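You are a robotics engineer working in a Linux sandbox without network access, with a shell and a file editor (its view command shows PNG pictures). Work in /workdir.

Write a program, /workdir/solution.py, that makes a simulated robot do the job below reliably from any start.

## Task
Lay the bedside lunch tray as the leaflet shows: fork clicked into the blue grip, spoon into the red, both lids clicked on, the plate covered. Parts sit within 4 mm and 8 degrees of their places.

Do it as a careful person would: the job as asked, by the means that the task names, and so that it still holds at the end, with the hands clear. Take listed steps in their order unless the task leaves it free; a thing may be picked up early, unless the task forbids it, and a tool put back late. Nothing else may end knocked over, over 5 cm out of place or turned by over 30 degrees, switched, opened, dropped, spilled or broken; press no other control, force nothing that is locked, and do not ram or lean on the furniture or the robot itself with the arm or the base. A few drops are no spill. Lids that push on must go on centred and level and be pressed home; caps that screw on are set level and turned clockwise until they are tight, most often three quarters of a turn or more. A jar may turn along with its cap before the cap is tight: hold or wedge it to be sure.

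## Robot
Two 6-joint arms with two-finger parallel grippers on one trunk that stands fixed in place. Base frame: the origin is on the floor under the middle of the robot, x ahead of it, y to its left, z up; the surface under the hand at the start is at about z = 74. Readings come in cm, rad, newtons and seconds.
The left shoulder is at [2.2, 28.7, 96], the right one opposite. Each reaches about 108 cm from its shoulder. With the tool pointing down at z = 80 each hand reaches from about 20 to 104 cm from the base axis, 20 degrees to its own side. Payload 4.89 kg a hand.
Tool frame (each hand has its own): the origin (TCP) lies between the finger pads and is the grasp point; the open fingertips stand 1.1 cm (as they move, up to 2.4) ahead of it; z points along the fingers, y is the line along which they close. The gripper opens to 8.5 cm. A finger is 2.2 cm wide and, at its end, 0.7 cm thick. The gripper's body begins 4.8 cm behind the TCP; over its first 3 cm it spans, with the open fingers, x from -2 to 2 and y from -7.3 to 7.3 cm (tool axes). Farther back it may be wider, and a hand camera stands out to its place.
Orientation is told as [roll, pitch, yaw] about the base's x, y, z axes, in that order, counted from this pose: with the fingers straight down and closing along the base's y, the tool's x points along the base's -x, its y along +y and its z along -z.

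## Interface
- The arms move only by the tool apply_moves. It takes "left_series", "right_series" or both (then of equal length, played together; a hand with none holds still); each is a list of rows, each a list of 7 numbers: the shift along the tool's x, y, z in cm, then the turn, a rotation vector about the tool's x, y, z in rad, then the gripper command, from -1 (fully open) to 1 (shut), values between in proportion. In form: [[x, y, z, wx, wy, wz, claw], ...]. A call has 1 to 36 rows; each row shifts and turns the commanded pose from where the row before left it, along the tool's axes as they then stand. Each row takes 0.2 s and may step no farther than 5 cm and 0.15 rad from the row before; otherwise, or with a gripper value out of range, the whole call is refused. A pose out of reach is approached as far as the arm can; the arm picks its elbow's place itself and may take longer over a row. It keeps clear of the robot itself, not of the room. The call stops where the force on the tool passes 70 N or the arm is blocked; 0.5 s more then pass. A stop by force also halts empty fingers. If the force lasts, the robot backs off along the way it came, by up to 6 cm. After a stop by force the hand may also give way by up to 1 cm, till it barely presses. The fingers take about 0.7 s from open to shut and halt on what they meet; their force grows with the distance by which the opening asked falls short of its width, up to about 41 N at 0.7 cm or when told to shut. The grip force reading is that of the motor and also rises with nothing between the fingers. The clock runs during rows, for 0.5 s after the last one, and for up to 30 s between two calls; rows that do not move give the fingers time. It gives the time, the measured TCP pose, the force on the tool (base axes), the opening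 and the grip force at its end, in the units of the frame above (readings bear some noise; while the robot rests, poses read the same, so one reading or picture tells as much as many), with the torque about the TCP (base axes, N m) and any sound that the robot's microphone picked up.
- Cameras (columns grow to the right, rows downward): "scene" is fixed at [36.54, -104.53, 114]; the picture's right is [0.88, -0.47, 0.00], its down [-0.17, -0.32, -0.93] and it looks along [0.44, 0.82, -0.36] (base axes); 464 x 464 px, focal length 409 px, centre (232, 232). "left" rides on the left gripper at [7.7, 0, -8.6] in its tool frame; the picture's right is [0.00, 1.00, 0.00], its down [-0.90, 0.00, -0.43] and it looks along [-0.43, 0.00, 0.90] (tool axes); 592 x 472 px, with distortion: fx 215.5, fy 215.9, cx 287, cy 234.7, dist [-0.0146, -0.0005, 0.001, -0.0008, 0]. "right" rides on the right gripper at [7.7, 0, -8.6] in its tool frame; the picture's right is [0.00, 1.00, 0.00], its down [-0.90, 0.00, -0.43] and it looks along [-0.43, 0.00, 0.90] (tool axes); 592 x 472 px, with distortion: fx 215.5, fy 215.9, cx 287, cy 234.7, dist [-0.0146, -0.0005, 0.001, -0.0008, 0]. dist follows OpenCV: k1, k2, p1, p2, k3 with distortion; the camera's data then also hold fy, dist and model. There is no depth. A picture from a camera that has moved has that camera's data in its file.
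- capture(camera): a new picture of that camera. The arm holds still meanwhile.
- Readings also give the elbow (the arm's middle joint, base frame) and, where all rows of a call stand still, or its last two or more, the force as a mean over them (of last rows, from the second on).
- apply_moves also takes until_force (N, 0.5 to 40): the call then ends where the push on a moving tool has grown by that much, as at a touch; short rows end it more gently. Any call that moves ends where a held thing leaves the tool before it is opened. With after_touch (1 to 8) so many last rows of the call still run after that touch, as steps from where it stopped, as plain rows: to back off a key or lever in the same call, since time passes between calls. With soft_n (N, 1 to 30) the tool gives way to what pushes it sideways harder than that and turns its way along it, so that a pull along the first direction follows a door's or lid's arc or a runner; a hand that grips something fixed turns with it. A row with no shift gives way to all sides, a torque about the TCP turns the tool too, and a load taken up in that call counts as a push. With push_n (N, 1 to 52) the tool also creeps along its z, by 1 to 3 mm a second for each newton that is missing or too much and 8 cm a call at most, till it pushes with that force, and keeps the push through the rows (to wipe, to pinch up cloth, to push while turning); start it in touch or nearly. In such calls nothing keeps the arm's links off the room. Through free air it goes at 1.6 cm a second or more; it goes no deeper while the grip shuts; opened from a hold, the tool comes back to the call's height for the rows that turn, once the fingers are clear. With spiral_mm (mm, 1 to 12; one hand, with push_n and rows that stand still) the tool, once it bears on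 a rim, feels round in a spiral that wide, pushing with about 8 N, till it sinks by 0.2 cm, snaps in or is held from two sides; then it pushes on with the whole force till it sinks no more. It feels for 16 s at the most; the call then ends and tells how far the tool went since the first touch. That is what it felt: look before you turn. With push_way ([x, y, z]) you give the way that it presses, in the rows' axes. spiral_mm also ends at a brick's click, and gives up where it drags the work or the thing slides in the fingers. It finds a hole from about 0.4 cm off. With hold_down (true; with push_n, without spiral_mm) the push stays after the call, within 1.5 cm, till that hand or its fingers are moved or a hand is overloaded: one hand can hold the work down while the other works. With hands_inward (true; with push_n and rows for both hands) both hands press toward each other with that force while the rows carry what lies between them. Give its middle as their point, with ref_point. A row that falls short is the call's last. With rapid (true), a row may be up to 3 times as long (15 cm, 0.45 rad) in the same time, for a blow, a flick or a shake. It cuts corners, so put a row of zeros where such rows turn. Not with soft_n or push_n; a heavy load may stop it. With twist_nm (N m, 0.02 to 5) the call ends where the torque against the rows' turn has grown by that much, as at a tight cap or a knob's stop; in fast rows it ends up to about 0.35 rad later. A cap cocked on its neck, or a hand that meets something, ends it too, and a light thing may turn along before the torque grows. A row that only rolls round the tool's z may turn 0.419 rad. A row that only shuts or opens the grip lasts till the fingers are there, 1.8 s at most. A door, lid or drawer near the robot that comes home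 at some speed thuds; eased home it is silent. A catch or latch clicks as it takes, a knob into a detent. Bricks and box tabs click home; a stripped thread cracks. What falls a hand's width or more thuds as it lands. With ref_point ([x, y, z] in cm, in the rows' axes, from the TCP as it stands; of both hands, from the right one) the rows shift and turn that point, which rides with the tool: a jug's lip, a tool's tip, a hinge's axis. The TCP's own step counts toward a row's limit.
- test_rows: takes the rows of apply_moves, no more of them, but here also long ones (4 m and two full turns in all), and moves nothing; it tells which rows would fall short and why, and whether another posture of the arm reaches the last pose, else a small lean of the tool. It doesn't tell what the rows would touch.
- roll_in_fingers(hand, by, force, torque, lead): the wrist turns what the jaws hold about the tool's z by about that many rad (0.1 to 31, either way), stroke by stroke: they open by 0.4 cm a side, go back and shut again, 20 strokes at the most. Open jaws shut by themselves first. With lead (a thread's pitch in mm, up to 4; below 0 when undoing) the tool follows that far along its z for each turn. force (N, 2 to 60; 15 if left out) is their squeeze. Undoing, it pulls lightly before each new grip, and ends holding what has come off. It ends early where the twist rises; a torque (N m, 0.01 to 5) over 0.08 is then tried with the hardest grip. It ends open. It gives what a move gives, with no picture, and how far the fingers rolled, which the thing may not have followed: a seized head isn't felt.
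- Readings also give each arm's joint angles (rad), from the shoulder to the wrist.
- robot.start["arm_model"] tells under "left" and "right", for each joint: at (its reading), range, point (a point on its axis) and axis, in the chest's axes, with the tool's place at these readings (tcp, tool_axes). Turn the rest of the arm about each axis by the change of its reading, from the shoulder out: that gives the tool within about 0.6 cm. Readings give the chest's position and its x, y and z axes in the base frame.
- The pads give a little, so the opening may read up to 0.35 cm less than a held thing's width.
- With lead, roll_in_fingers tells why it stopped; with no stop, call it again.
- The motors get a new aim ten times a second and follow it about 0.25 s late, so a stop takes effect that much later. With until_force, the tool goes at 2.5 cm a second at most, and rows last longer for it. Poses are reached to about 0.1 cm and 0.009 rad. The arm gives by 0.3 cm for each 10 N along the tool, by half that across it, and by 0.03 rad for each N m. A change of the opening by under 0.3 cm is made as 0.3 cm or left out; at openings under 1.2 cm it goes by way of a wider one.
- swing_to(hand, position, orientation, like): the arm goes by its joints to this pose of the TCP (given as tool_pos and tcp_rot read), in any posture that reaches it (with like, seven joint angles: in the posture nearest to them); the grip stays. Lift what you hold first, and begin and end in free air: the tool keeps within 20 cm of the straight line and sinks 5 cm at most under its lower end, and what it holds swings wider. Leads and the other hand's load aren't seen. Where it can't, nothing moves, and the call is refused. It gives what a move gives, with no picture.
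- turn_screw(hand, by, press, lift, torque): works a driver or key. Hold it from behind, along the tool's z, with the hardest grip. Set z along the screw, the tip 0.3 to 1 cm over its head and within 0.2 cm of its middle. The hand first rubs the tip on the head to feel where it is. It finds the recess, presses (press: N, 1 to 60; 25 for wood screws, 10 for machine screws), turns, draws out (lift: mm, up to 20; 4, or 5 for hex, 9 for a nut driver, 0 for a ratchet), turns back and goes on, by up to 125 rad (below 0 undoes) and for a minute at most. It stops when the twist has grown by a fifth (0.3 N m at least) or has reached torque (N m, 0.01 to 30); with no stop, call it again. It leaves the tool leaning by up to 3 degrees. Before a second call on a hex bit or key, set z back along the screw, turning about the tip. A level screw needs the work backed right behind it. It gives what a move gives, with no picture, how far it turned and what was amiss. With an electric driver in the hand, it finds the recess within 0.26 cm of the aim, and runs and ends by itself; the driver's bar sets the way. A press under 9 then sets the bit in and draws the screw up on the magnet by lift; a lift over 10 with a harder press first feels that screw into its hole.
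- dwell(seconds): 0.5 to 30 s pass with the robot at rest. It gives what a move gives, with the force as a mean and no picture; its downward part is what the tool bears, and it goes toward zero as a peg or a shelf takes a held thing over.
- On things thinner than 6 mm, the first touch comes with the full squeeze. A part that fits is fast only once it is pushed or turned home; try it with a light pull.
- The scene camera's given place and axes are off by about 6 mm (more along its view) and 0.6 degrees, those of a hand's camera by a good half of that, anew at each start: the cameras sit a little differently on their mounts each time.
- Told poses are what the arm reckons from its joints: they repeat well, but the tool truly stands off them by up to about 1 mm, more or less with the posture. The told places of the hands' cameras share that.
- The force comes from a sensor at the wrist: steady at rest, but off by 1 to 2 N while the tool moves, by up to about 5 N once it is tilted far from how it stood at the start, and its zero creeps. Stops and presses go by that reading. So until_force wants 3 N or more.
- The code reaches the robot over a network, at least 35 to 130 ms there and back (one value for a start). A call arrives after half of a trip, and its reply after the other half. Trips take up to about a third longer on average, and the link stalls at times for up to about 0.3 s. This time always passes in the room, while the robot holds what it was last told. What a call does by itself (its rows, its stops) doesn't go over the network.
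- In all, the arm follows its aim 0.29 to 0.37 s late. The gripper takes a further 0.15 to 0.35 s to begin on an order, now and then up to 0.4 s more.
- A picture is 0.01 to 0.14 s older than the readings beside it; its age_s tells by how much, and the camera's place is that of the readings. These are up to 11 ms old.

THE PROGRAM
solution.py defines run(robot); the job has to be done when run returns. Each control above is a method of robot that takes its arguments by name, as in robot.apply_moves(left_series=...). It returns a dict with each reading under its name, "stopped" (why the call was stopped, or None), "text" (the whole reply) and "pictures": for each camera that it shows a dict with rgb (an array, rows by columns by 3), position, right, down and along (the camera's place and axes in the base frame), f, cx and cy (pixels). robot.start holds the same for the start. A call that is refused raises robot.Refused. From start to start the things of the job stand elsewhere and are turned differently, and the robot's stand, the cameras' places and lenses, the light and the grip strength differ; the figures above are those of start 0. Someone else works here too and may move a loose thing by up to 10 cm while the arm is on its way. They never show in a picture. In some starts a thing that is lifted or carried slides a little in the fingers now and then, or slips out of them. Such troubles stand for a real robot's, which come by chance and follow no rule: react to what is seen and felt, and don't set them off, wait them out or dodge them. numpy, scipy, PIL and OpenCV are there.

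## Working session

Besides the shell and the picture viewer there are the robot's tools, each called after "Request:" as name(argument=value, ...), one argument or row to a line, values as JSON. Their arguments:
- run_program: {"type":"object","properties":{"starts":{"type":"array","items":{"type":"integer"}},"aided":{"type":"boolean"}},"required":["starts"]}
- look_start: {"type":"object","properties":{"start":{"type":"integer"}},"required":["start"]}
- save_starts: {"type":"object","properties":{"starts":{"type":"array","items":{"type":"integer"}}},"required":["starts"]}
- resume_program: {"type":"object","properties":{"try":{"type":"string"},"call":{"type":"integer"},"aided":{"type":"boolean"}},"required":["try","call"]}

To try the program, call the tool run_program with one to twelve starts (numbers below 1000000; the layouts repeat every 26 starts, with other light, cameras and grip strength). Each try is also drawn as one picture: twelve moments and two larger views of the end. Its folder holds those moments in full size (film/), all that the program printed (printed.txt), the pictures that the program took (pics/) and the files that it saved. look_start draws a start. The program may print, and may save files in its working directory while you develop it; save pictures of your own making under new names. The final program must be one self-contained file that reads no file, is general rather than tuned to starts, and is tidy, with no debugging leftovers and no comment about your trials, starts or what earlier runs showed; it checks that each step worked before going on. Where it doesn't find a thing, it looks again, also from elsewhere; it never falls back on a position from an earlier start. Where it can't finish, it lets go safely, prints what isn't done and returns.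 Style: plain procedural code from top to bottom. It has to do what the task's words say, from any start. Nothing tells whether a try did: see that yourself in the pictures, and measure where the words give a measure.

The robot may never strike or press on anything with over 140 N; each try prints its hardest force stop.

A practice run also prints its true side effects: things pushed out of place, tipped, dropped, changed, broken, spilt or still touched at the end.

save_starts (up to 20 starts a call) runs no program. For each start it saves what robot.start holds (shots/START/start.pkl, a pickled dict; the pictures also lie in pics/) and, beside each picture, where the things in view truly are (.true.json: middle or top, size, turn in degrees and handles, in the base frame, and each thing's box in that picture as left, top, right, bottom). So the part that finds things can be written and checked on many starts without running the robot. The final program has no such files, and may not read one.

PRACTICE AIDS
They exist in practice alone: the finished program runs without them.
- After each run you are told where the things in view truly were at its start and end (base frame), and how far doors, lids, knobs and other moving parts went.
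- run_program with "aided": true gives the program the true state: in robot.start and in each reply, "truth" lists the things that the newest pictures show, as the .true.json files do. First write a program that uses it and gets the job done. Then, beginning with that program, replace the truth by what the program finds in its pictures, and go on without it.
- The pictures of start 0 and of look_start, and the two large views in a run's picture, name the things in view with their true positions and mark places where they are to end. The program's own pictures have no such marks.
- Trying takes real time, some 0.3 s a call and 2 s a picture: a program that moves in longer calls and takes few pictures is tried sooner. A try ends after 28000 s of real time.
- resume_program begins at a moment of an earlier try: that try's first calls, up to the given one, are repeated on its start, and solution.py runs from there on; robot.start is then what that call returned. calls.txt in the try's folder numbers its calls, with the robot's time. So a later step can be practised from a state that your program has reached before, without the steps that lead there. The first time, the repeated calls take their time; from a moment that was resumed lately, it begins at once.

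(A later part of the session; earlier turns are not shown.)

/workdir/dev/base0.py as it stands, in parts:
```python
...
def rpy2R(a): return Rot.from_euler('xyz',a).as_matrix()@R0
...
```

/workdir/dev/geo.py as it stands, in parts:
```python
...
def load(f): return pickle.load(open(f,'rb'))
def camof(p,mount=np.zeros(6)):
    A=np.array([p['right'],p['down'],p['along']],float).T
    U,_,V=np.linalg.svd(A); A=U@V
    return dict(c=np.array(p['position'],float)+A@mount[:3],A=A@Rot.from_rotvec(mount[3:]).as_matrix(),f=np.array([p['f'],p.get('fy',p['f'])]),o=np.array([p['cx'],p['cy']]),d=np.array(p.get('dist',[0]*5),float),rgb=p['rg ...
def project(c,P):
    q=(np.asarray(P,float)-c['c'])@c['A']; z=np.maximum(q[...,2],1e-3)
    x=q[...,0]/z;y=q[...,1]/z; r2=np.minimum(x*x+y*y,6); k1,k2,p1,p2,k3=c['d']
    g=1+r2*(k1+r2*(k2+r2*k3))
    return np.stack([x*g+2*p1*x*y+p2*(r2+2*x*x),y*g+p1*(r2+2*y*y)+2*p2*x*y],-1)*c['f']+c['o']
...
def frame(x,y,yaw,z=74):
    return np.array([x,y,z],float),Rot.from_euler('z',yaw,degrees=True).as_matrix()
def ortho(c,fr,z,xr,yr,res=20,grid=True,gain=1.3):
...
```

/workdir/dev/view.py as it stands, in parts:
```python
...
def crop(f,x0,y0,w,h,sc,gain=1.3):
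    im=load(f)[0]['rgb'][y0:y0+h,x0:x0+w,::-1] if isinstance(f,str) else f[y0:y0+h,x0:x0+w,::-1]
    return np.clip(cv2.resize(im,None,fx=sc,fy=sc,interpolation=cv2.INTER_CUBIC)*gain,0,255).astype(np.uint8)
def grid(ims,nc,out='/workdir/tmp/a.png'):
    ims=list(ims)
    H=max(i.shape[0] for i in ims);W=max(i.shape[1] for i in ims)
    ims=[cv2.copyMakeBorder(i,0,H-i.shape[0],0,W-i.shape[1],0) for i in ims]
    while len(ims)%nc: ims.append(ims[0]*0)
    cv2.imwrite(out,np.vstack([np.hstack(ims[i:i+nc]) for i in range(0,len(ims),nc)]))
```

```bash
cd /workdir; cat runs/007*/printed.txt | head -48
```

```text
left go [ 54  45 105] err [ 0.02 -0.04 -0.05] [-0.003  0.     0.   ] F [0.6, -0.5, 0.3] w 8.51 None pics []
right go [ 60 -20  95] err [ 0.    0.03 -0.02] [-0.002  0.004  0.   ] F [0.5, 1.0, 0.7] w 8.51 None pics []
[0, 0, 0, 0, 0, 0, -1] 1 4.9 [60.0, -20.0, 95.02] [0.0, 0.0, 0.0] 8.51 0.1
[0, 0, 0, 0, 0, 0, -1] 1 5.8 [60.0, -20.0, 95.02] [0.0, 0.0, 0.0] 8.51 0.0
[0, 0, 0, 0, 0, 0, -1] 1 6.7 [60.0, -20.0, 95.01] [0.0, 0.0, 0.0] 8.51 0.0
[0, 0, 0, 0, 0, 0, -1] 1 7.6 [60.01, -20.0, 95.02] [0.0, 0.0, 0.0] 8.51 0.0
[0.05, 0, 0, 0, 0, 0, -1] 1 8.5 [60.0, -20.0, 95.02] [0.0, 0.0, 0.0] 8.51 0.0
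[0.05, 0, 0, 0, 0, 0, -1] 1 9.3 [59.9, -20.04, 95.01] [0.0, 0.0, 0.0] 8.51 0.0
[0.05, 0, 0, 0, 0, 0, -1] 1 10.2 [59.9, -20.04, 95.0] [0.0, 0.0, 0.0] 8.51 0.1
[0.05, 0, 0, 0, 0, 0, -1] 1 11.1 [59.8, -19.97, 94.99] [0.0, 0.0, 0.0] 8.51 0.1
[0, 0.02, 0, 0, 0, 0, -1] 1 12.0 [59.8, -19.98, 94.98] [0.0, 0.0, 0.0] 8.51 0.1
[0, 0.02, 0, 0, 0, 0, -1] 1 12.9 [59.8, -19.97, 94.98] [0.0, 0.0, 0.0] 8.51 0.0
[0, 0.02, 0, 0, 0, 0, -1] 1 13.8 [59.8, -19.97, 94.98] [0.0, 0.0, 0.0] 8.51 0.1
[0, 0.02, 0, 0, 0, 0, -1] 1 14.7 [59.8, -19.97, 94.98] [0.0, 0.0, 0.0] 8.51 0.1
[0, 0, 0.1, 0, 0, 0, -1] 1 15.6 [59.8, -19.97, 94.9] [0.0, 0.0, 0.0] 8.51 0.2
[0, 0, 0.1, 0, 0, 0, -1] 1 16.5 [59.81, -19.95, 94.77] [0.0, 0.0, 0.0] 8.51 0.0
[0, 0, 0.1, 0, 0, 0, -1] 1 17.4 [59.81, -19.98, 94.68] [0.0, 0.0, 0.0] 8.51 0.1
[0, 0, 0.1, 0, 0, 0, -1] 1 18.2 [59.8, -19.96, 94.57] [0.0, 0.0, 0.0] 8.51 0.1
[0, 0, 0, 0.003, 0, 0, -1] 1 19.1 [59.8, -19.96, 94.57] [0.0, 0.0, 0.0] 8.51 0.1
[0, 0, 0, 0.003, 0, 0, -1] 1 20.0 [59.8, -19.96, 94.57] [0.0, 0.0, 0.0] 8.51 0.2
[0, 0, 0, 0.003, 0, 0, -1] 1 20.9 [59.8, -19.95, 94.57] [-0.007, 0.005, 0.0] 8.51 0.0
[0, 0, 0, 0.003, 0, 0, -1] 1 21.8 [59.8, -19.94, 94.57] [-0.012, -0.002, 0.0] 8.51 0.0
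[0, 0, 2, 0, 0, 0, -1] 1 22.7 [59.78, -19.96, 92.56] [-0.012, -0.002, 0.0] 8.51 0.1
[0, 0, -2, 0, 0, 0, -1] 1 23.6 [59.77, -19.95, 94.59] [-0.012, -0.002, 0.0] 8.51 0.0
[0, 0, 2, 0, 0, 0, -1] 1 24.5 [59.78, -19.91, 92.58] [-0.012, -0.002, 0.0] 8.51 0.1
[0, 0, -2, 0, 0, 0, -1] 1 25.4 [59.79, -19.95, 94.6] [-0.012, -0.003, 0.0] 8.51 0.0
[0, 0, 2, 0, 0, 0, -1] 1 26.2 [59.8, -19.93, 92.59] [-0.012, -0.002, 0.0] 8.51 0.1
[0, 0, -2, 0, 0, 0, -1] 1 27.1 [59.78, -19.93, 94.58] [-0.012, -0.002, 0.0] 8.51 0.0
right go [ 62 -20  95] err [0.01 0.   0.03] [0.    0.002 0.   ] F [0.6, -0.2, -0.1] w 8.51 None pics []
right go [ 62 -20  95] err [-0.01 -0.01  0.04] [0. 0. 0.] F [0.7, 0.1, -0.2] w 8.51 None pics []
right go [ 62 -20  95] err [-0.01 -0.01 -0.07] [0. 0. 0.] F [-0.1, 0.5, 0.0] w 8.51 None pics []
right go [ 62 -20  95] err [-0.01  0.01  0.01] [0. 0. 0.] F [0.1, 0.1, 0.0] w 8.51 None pics []
right go [ 62 -20  95] err [-0.01  0.01  0.02] [0. 0. 0.] F [0.0, 0.1, -0.1] w 8.51 None pics []
[0, 0, 0, 0, 0, 0, -0.75] 1 32.9 [61.99, -19.99, 95.02] [0.0, 0.0, 0.0] 7.43 0.0
[0, 0, 0, 0, 0, 0, -0.5] 1 34.2 [61.99, -19.99, 95.02] [0.0, 0.0, 0.0] 6.44 0.0
[0, 0, 0, 0, 0, 0, -0.25] 1 35.5 [61.99, -19.99, 95.02] [0.0, 0.0, 0.0] 5.33 0.0
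[0, 0, 0, 0, 0, 0, 0] 1 36.5 [61.99, -19.99, 95.02] [0.0, 0.0, 0.0] 4.19 0.0
[0, 0, 0, 0, 0, 0, 0.25] 1 37.6 [61.99, -19.99, 95.02] [0.0, 0.0, 0.0] 3.2 0.0
[0, 0, 0, 0, 0, 0, 0.5] 1 38.9 [61.99, -19.99, 95.02] [0.0, 0.0, 0.0] 2.12 0.0
[0, 0, 0, 0, 0, 0, 0.75] 1 40.2 [61.99, -19.99, 95.01] [0.0, 0.0, 0.0] 1.01 0.1
[0, 0, 0, 0, 0, 0, 0.9] 1 41.5 [61.99, -19.99, 95.01] [0.0, 0.0, 0.0] 0.43 0.0
[0, 0, 0, 0, 0, 0, 1] 1 42.6 [61.99, -19.99, 95.02] [0.0, 0.0, 0.0] 0.0 22.3
[0, 0, 0, 0, 0, 0, 0.9] 1 43.9 [61.99, -19.99, 95.02] [0.0, 0.0, 0.0] 0.4 0.1
[0, 0, 0, 0, 0, 0, 0.75] 1 45.2 [61.99, -19.99, 95.02] [0.0, 0.0, 0.0] 1.08 0.0
[0, 0, 0, 0, 0, 0, 0.5] 1 46.5 [61.99, -19.99, 95.01] [0.0, 0.0, 0.0] 2.09 0.0
[0, 0, 0, 0, 0, 0, 0] 1 47.7 [61.99, -19.99, 95.01] [0.0, 0.0, 0.0] 4.28 0.0
[0, 0, 0, 0, 0, 0, -1] 1 49.9 [61.99, -19.99, 95.02] [0.0, 0.0, 0.0] 8.51 0.1
right go [66.18 -6.6  95.27] err [0.06 0.06 0.  ] [-0.004  0.002  0.   ] F [-0.1, 0.3, 0.1] w 8.51 None pics []
```

```bash
cd /workdir; cat > dev/fit0.py <<'E'
import sys; sys.path.insert(0,'/workdir/dev')
from geo import *
from scipy.optimize import least_squares
from scipy.ndimage import gaussian_filter1d
MASK=np.zeros((472,592),np.uint8)
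cv2.fillPoly(MASK,[np.array([(0,385),(75,328),(140,312),(180,258),(218,258),(218,300),(192,365),(215,385),(228,372),(350,372),(362,385),(385,365),(355,300),(355,258),(394,258),(435,312),(500,328),(592,395),(592,472),(0,472)])],1)
MASK[:3]=1;MASK[:,:3]=1;MASK[:,-3:]=1
def profile(c,P,T,reach,half=2):
    uv=project(c,P); t=project(c,P+0.01*T)-uv; t/=np.linalg.norm(t,axis=1)[:,None]; n=np.stack([t[:,1],-t[:,0]],1)
    s=np.arange(-reach,reach+.01,0.5); a=np.arange(-half,half+1)
    g=(uv[:,None,None]+s[None,:,None,None]*n[:,None,None]+a[None,None,:,None]*t[:,None,None]).astype(np.float32).reshape(len(P),-1,2)
    v=cv2.remap(c['rgb'].astype(np.float32),g[...,0],g[...,1],cv2.INTER_LINEAR).reshape(len(P),len(s),len(a),3).mean(2)
    ok=cv2.remap(MASK,g[...,0],g[...,1],cv2.INTER_NEAREST,borderValue=1).max(1)==0
    return uv,n,s,v,ok
def peak(R,s):
    i=np.argmax(R[:,1:-1],1)+1; k=np.arange(len(R)); a,b,c=R[k,i-1],R[k,i],R[k,i+1]
    good=(b>=a)&(b>=c)
    return s[i]+0.25*(a-c)/np.minimum(a-2*b+c,-1e-9),b*good
def circle(u,v,z,r,n):
    a=np.arange(n)*2*np.pi/n
    return np.stack([u+r*np.cos(a),v+r*np.sin(a),0*a+z],1),np.stack([-np.sin(a),np.cos(a),0*a],1)
def model(m):
    out=[]
    for i in range(5): out.append(('ridge',*circle(m[3*i],m[3*i+1],m[15],m[3*i+2],60 if i==0 else 36)))
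    a,b,z=m[16:19]; t=np.linspace(-1,1,40)
    for p,q in(((a,-b+2.5),(a,b-2.5)),((a-2.5,b),(-a+2.5,b)),((-a,b-2.5),(-a,-b+2.5)),((-a+2.5,-b),(-3,-b)),((12,-b),(a-2.5,-b))):
        n=int(np.hypot(p[0]-q[0],p[1]-q[1])*1.2) if 0 else 24
        P=np.linspace([*p,z],[*q,z],n); out.append(('edge',P,np.tile((P[-1]-P[0])/np.linalg.norm(P[-1]-P[0]),(n,1))))
    return out
if __name__=='__main__':
    fs=sorted(glob.glob('runs/007_start12/snap*.pkl'))+sorted(glob.glob('runs/006_start12/snap*.pkl'))[:2]
    pics=[load(f)[0] for f in fs]; hand=[0]*8+[1]*8+[0]*2
    m0=np.array([-10.5,-4.2,6.4,15,-8.3,3.35,12.7,7.5,3.25,1.3,9.6,2.65,-6,9.6,2.1,0.9,20,14,1.6])
    x=np.r_[np.zeros(12),61.3,-6.6,-92,m0]
    def world(x):
        o,R=frame(*x[12:15]); return [(k,P@R.T+o,T@R.T) for k,P,T in model(x[15:])]
    for reach in(9,6,4,3,3):
        obs=[]
        for p,h in zip(pics,hand):
            c=camof(p,x[6*h:6*h+6]); o=[]
            for k,P,T in world(x):
                uv,n,s,v,ok=profile(c,P,T,reach+3)
                if k=='ridge':
                    R=-gaussian_filter1d(np.log(v.sum(2)+10),2.6,axis=1,order=2,mode='nearest')
                else:
                    R=np.abs(gaussian_filter1d((v[...,0]-v[...,2])/(v.sum(2)+30),2,axis=1,order=1,mode='nearest'))
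                d,w=peak(R[:,5:-5],s[5:-5])
                w=np.clip(w/(0.006 if k=='ridge' else 0.01),0,1)*ok
                o.append((uv+d[:,None]*n,n,w))
            obs.append([np.concatenate(a) for a in zip(*o)])
        def res(x):
            P=np.concatenate([a[1] for a in world(x)])
            return np.concatenate([((project(camof(p,x[6*h:6*h+6]),P)-q)*n).sum(1)*w for p,h,(q,n,w) in zip(pics,hand,obs)])
        sol=least_squares(res,x,loss='cauchy',f_scale=max(0.5,reach/6),x_scale='jac'); x=sol.x
        r=res(x); print(reach,np.median(np.abs(r[r!=0])),np.round(x[:15],4),np.round(x[15:],3),sep='\n ')
    ims=[]
    for p,h,(q,n,w) in zip(pics,hand,obs):
        c=camof(p,x[6*h:6*h+6]); P=np.concatenate([a[1] for a in world(x)]); e=((project(c,P)-q)*n).sum(1)
        print(h,np.round(np.median(np.abs(e[w>.5])),2),end='; ')
    pickle.dump(x,open('tmp/cal12.pkl','wb'))
E
python3 dev/fit0.py
```

```text
9
 0.40053378135892703
 [ 2.62000e-02  2.14700e-01  2.43800e-01 -6.00000e-03  8.00000e-04
 -7.00000e-04 -4.89100e-01  1.48800e-01  6.59700e-01 -9.00000e-04
  1.00000e-04 -3.80000e-03  6.13092e+01 -6.59490e+00 -9.20005e+01]
 [-10.352  -4.007   6.323  14.79   -7.969   3.339  12.67    7.847   3.22
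   1.343   9.841   2.558  -6.03    9.815   1.931   1.154  19.833  14.054
   1.582]
6
 0.35666531106206256
 [ 3.87000e-02  1.83600e-01  2.34300e-01 -7.30000e-03  3.00000e-04
 -3.00000e-04 -3.77600e-01  2.03000e-01  7.45600e-01  7.00000e-04
 -3.80000e-03 -3.40000e-03  6.13215e+01 -6.63700e+00 -9.20634e+01]
 [-10.404  -4.005   6.339  14.747  -7.966   3.349  12.603   7.848   3.255
   1.279   9.825   2.594  -6.122   9.813   1.987   1.153  19.864  14.049
   1.584]
4
 0.3444854003909213
 [ 4.37000e-02  1.92800e-01  2.31200e-01 -7.00000e-03  1.00000e-04
 -2.00000e-04 -3.93500e-01  2.11000e-01  7.43800e-01  1.00000e-03
 -3.40000e-03 -3.00000e-03  6.13221e+01 -6.63340e+00 -9.20670e+01]
 [-10.398  -4.006   6.338  14.756  -7.97    3.35   12.612   7.847   3.255
   1.286   9.826   2.593  -6.118   9.815   1.987   1.159  19.856  14.047
   1.593]
3
 0.329576283250556
 [ 3.51000e-02  1.84200e-01  2.37300e-01 -7.20000e-03  4.00000e-04
  1.00000e-04 -4.10900e-01  1.95500e-01  7.40100e-01  3.00000e-04
 -3.10000e-03 -2.70000e-03  6.13238e+01 -6.59060e+00 -9.20692e+01]
 [-10.35   -4.005   6.337  14.792  -7.969   3.348  12.658   7.842   3.255
   1.333   9.823   2.593  -6.07    9.813   1.986   1.164  19.812  14.046
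   1.59 ]
3
 0.322236485213859
 [ 3.38000e-02  1.83400e-01  2.35100e-01 -7.30000e-03  4.00000e-04
  0.00000e+00 -4.03400e-01  2.06400e-01  7.34400e-01  7.00000e-04
 -3.30000e-03 -2.90000e-03  6.13241e+01 -6.58430e+00 -9.20628e+01]
 [-10.345  -4.006   6.338  14.799  -7.97    3.348  12.665   7.844   3.256
   1.339   9.824   2.593  -6.066   9.815   1.987   1.164  19.806  14.048
   1.591]
0 0.33; 0 0.36; 0 0.44; 0 0.4; 0 0.31; 0 0.44; 0 0.21; 0 0.24; 1 0.19; 1 0.2; 1 0.55; 1 0.79; 1 0.27; 1 0.38; 1 0.39; 1 0.49; 0 0.21; 0 0.3; 
```

```bash
cd /workdir; python3 - <<'E'
import sys; sys.path.insert(0,'dev')
from fit0 import *
from view import grid
x=load('tmp/cal12.pkl')
fs=sorted(glob.glob('runs/007_start12/snap*.pkl'))
o,R=frame(*x[12:15]); P=np.concatenate([a[1] for a in model(x[15:])])@R.T+o
ims=[]
for i in (2,11,10,0):
    h=i//8; c=camof(load(fs[i])[0],x[6*h:6*h+6])
    im=cv2.resize(np.clip(c['rgb'][:330,60:540,::-1]*1.2,0,255).astype(np.uint8),None,fx=2,fy=2,interpolation=cv2.INTER_CUBIC)
    for q in project(c,P): cv2.circle(im,(int(round((q[0]-60)*2+.5)),int(round(q[1]*2+.5))),1,(0,0,255),-1)
    ims.append(im)
grid(ims,2)
E
```

```text
(no output)
```

View /workdir/tmp/a.png

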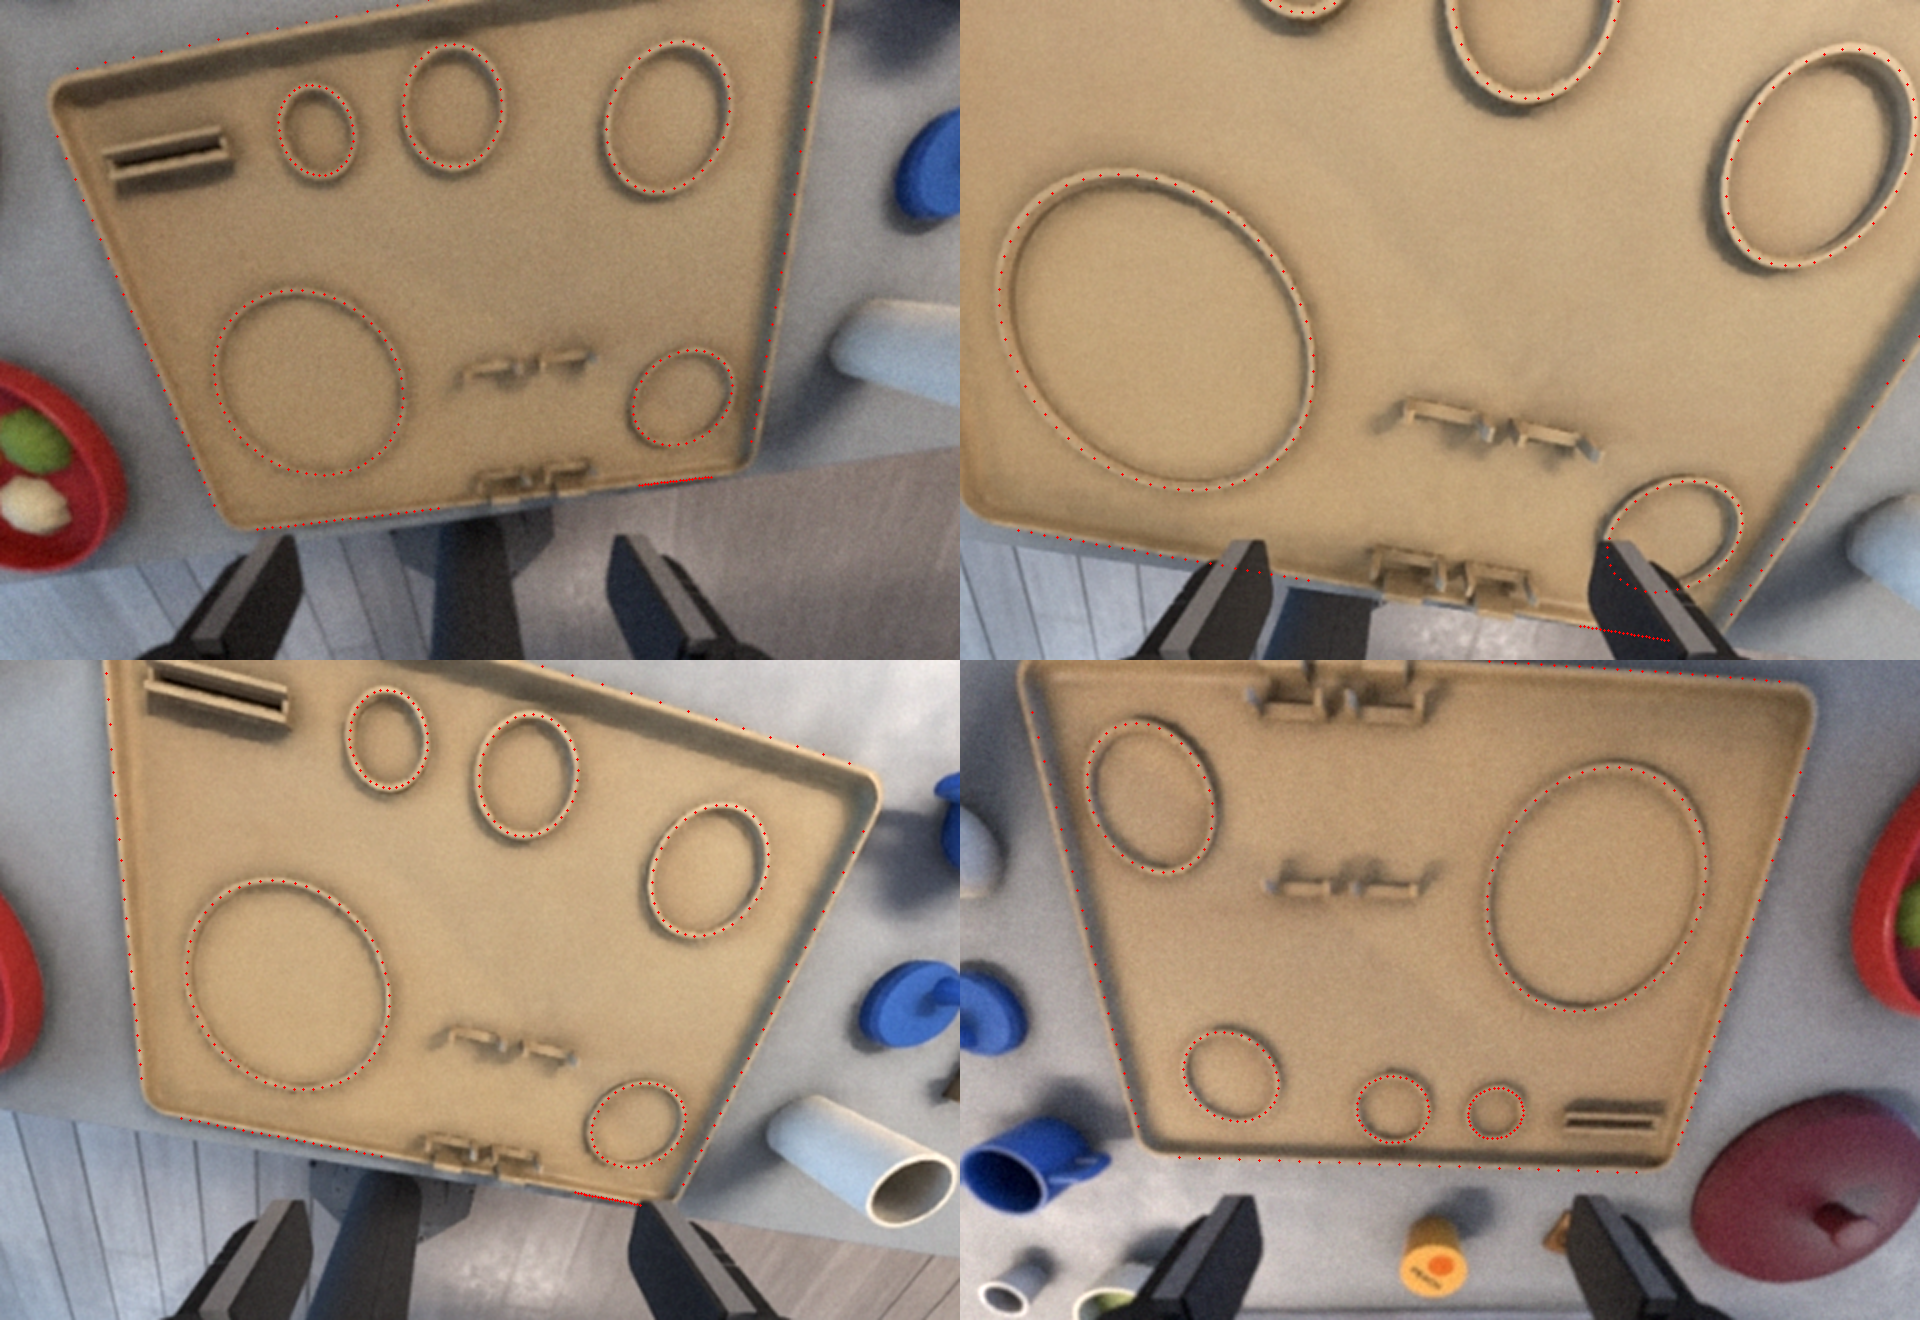

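```bash
cd /workdir; sed -i "s|R=np.abs(gaussian_filter1d((v\[...,0\]-v\[...,2\])/(v.sum(2)+30),2,axis=1,order=1,mode='nearest'))|R=gaussian_filter1d((v[...,0]-v[...,2])/(v.sum(2)+30),2,axis=1,order=1,mode='nearest')|" dev/fit0.py; python3 dev/fit0.py | tail -8; python3 - <<'E'
import sys; sys.path.insert(0,'dev')
from fit0 import *
from view import grid
from base0 import rpy2R
x=load('tmp/cal12.pkl')
fs=sorted(glob.glob('runs/007_start12/snap*.pkl'))
ims=[]
for h,i in ((0,6),(1,14)):
    p,r,l=load(fs[i]); c=camof(p,x[6*h:6*h+6]); hn=['right','left'][h]
    t=np.array(l[hn+'_tool_pos']);R=rpy2R(l[hn+'_tcp_rot'])
    c0=camof(p)
    print('nominal in tool',R.T@(c0['c']-t),np.round(R.T@c0['A'],4))
    c['c']=R.T@(c['c']-t); c['A']=R.T@c['A']; print(c['c'])
    # view of plane x=1.1 in tool frame
    fr=(np.array([1.1,0,0]),np.array([[0,0,1],[1,0,0],[0,1,0.]]))
    ims.append(ortho(c,fr,0,(-7,7),(-4,2.5),100,gain=1.6))
grid(ims,1)
E
```

```text
 0.3183838958208881
 [ 3.23000e-02  2.11100e-01  1.88900e-01 -6.90000e-03  5.00000e-04
  0.00000e+00 -3.92400e-01  2.58900e-01  6.68400e-01  1.70000e-03
 -3.60000e-03 -2.80000e-03  6.13162e+01 -6.84840e+00 -9.20663e+01]
 [-10.629  -4.016   6.349  14.562  -7.987   3.355  12.425   7.864   3.265
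   1.076   9.844   2.598  -6.343   9.835   1.991   1.173  20.123  14.083
   1.584]
0 0.28; 0 0.4; 0 0.48; 0 0.37; 0 0.33; 0 0.37; 0 0.21; 0 0.22; 1 0.19; 1 0.22; 1 0.53; 1 0.62; 1 0.29; 1 0.38; 1 0.49; 1 0.46; 0 0.2; 0 0.24; nominal in tool [ 7.66012468 -0.08032959 -8.54979749] [[ 2.000e-04 -9.026e-01 -4.305e-01]
 [ 1.000e+00  1.400e-03 -2.400e-03]
 [ 2.700e-03 -4.305e-01  9.026e-01]]
[ 7.38828426 -0.04820534 -8.4701317 ]
nominal in tool [ 7.54  0.   -8.55] [[ 6.000e-04 -9.024e-01 -4.308e-01]
 [ 1.000e+00  1.100e-03 -1.100e-03]
 [ 1.500e-03 -4.308e-01  9.024e-01]]
[ 7.01813861 -0.39282013 -8.05893737]
```

View /workdir/tmp/a.png

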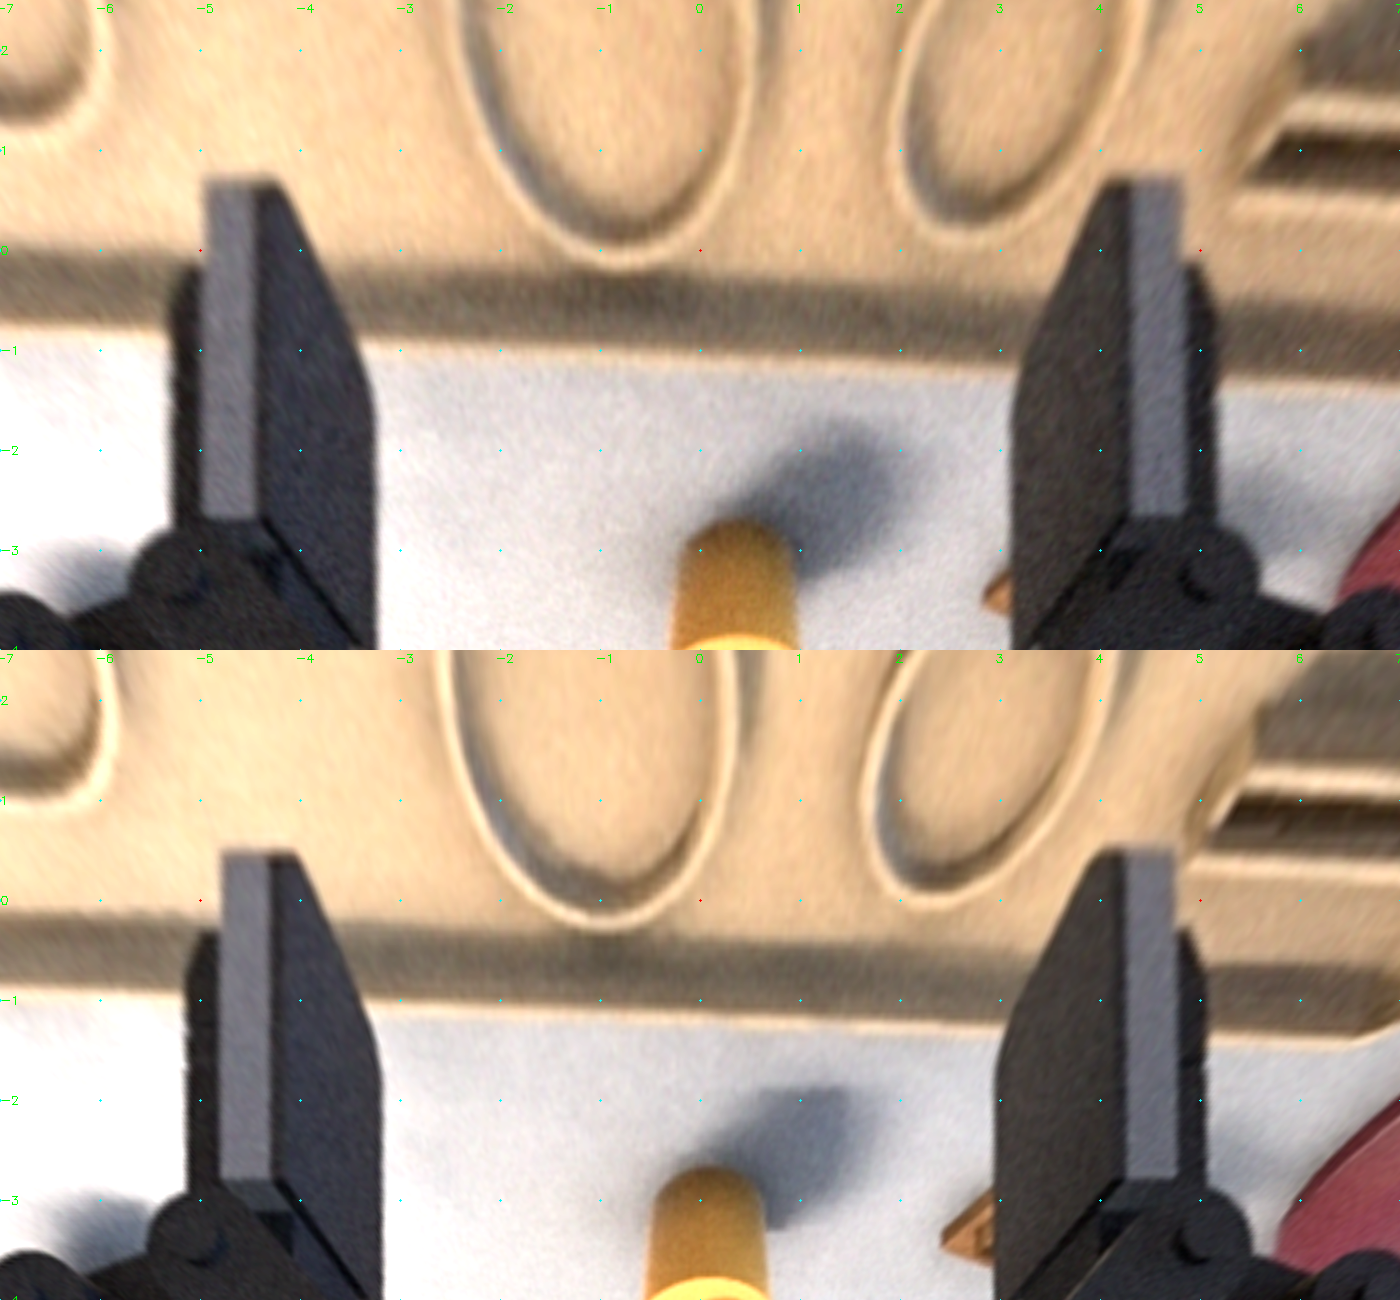

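```bash
cd /workdir; python3 - <<'E'
import sys; sys.path.insert(0,'dev')
from geo import *
from view import grid,crop
from base0 import rpy2R
ims=[];L=[]
for s in range(26):
    d=load(f'shots/{s}/start.pkl')
    for h in('left','right'):
        p=d['pictures'][h]; c=camof(p); R=rpy2R(d[h+'_tcp_rot']); t=np.array(d[h+'_tool_pos'])
        L.append(np.r_[R.T@(c['c']-t),(R.T@c['A'])[:,2]])
        if s<9:
            c['c']=R.T@(c['c']-t); c['A']=R.T@c['A']
            im=crop(p['rgb'],140,240,300,130,2,1.8)
            for y in(-4.95,-4.25,4.25,4.95):
                for x,z in((1.1,1.1),(-1.1,1.1),(1.1,-2.65)):
                    q=project(c,[x,y,z]); cv2.circle(im,(int((q[0]-140)*2+1),int((q[1]-240)*2+1)),2,(0,0,255),-1)
            ims.append(im)
print(np.mean(L,0),np.std(L,0))
grid(ims,3)
E
```

```text
[ 7.68439477e+00  9.49403942e-04 -8.56620097e+00 -4.30257228e-01
  4.51313598e-06  9.02704906e-01] [0.08641722 0.08768739 0.02943008 0.00088867 0.00126513 0.0004236 ]
```

View /workdir/tmp/a.png

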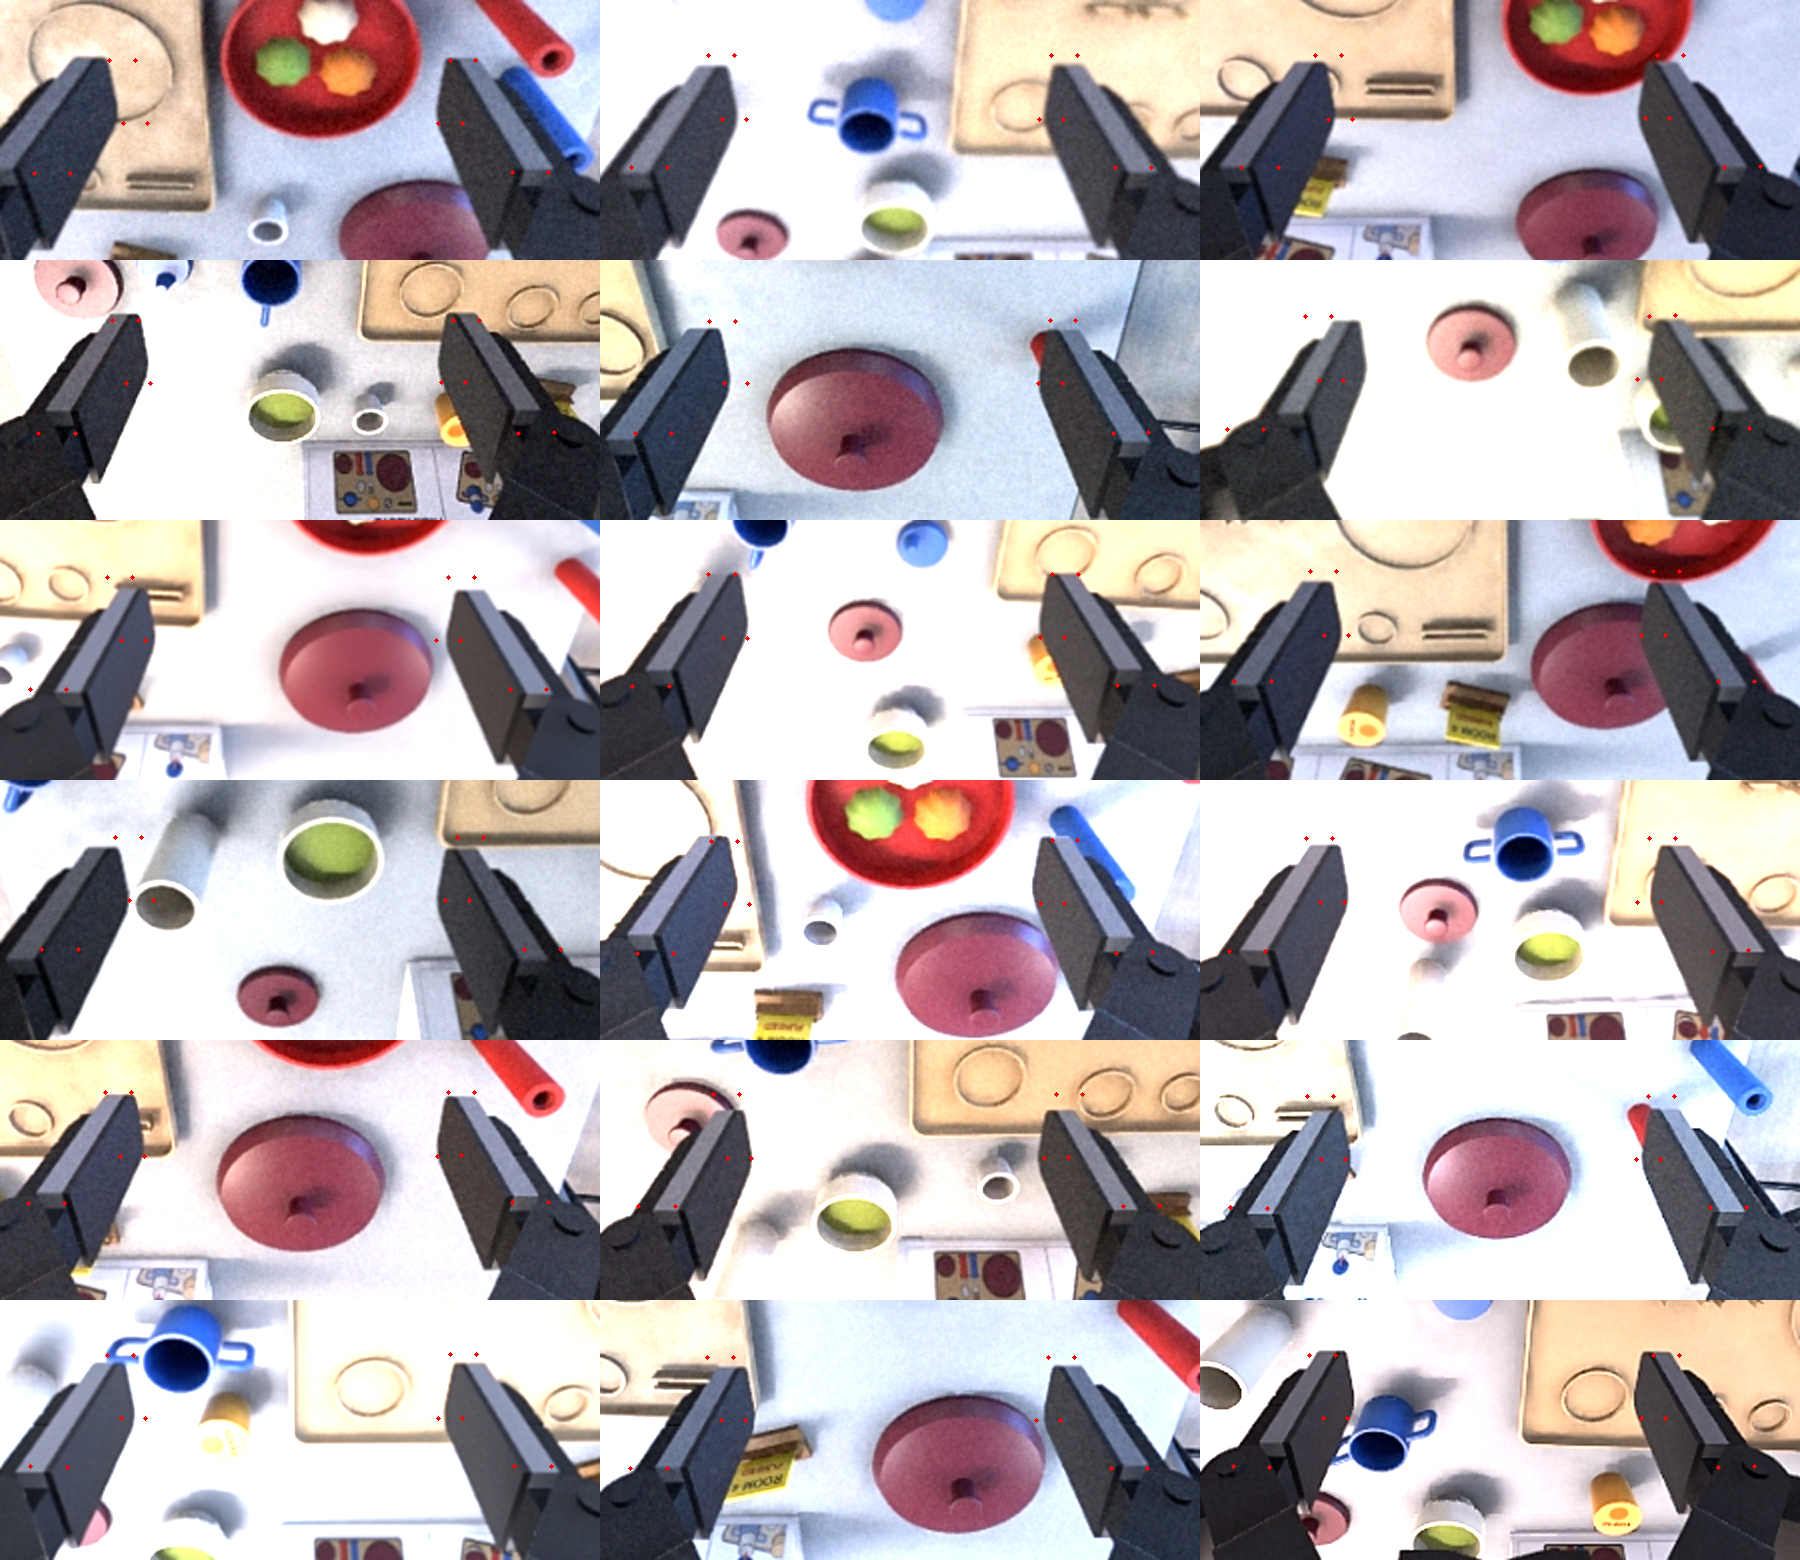

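```bash
cd /workdir; python3 - <<'E'
import sys; sys.path.insert(0,'dev')
from geo import *
from view import grid,crop
from base0 import rpy2R
for f in sorted(glob.glob('runs/007_start12/snap*.pkl')):
    p,r,l=load(f); hn='right' if int(f[-11:-8])<=8 else 'left'; c=camof(p)
    t=np.array(l[hn+'_tool_pos']);R=rpy2R(l[hn+'_tcp_rot']); print(np.round(R.T@(c['c']-t),2),np.round((R.T@c['A'])[:,2],4),p['age_s'])
p=load('runs/006_start12/snap_015_cup.pkl')[0]
im=p['rgb'][250:,:,::-1].astype(float)/255
im=(np.clip(im*1.5,0,1)**0.6*255).astype(np.uint8)
im=cv2.resize(im,None,fx=3,fy=3,interpolation=cv2.INTER_CUBIC)
for x in range(0,592,20):
    cv2.putText(im,str(x),(x*3,10),0,0.4,(0,0,255))
    for y in range(260,472,20): cv2.circle(im,(x*3+1,(y-250)*3+1),1,(0,255,255),-1)
for y in range(260,472,20): cv2.putText(im,str(y),(0,(y-250)*3),0,0.4,(0,0,255))
cv2.imwrite('tmp/a.png',im)
E
```

```text
[ 7.67 -0.12 -8.54] [-4.308e-01 -2.000e-04  9.025e-01] 0.049
[ 7.8  -0.03 -8.54] [-4.282e-01 -1.000e-04  9.037e-01] 0.033
[ 7.73  0.07 -8.54] [-0.4307  0.0029  0.9025] 0.048
[ 7.73  0.08 -8.54] [-0.4304  0.0011  0.9027] 0.036
[ 7.78  0.01 -8.58] [-0.4282 -0.0014  0.9037] 0.018
[ 7.68 -0.09 -8.55] [-4.300e-01 -8.000e-04  9.028e-01] 0.035
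[ 7.66 -0.08 -8.55] [-0.4305 -0.0024  0.9026] 0.047
[ 7.59 -0.02 -8.55] [-4.319e-01  6.000e-04  9.019e-01] 0.028
[ 7.56  0.06 -8.58] [-0.4312 -0.0034  0.9023] 0.027
[ 7.66  0.11 -8.59] [-4.320e-01  7.000e-04  9.019e-01] 0.043
[ 7.8  -0.05 -8.6 ] [-0.4296  0.0031  0.903 ] 0.026
[ 7.82 -0.01 -8.6 ] [-0.43    0.0014  0.9028] 0.037
[ 7.71  0.14 -8.61] [-4.321e-01 -4.000e-04  9.018e-01] 0.029
[ 7.58  0.01 -8.57] [-4.305e-01 -2.000e-04  9.026e-01] 0.046
[ 7.54  0.   -8.55] [-0.4308 -0.0011  0.9024] 0.024
[ 7.58 -0.1  -8.57] [-0.4291 -0.0015  0.9032] 0.038
```

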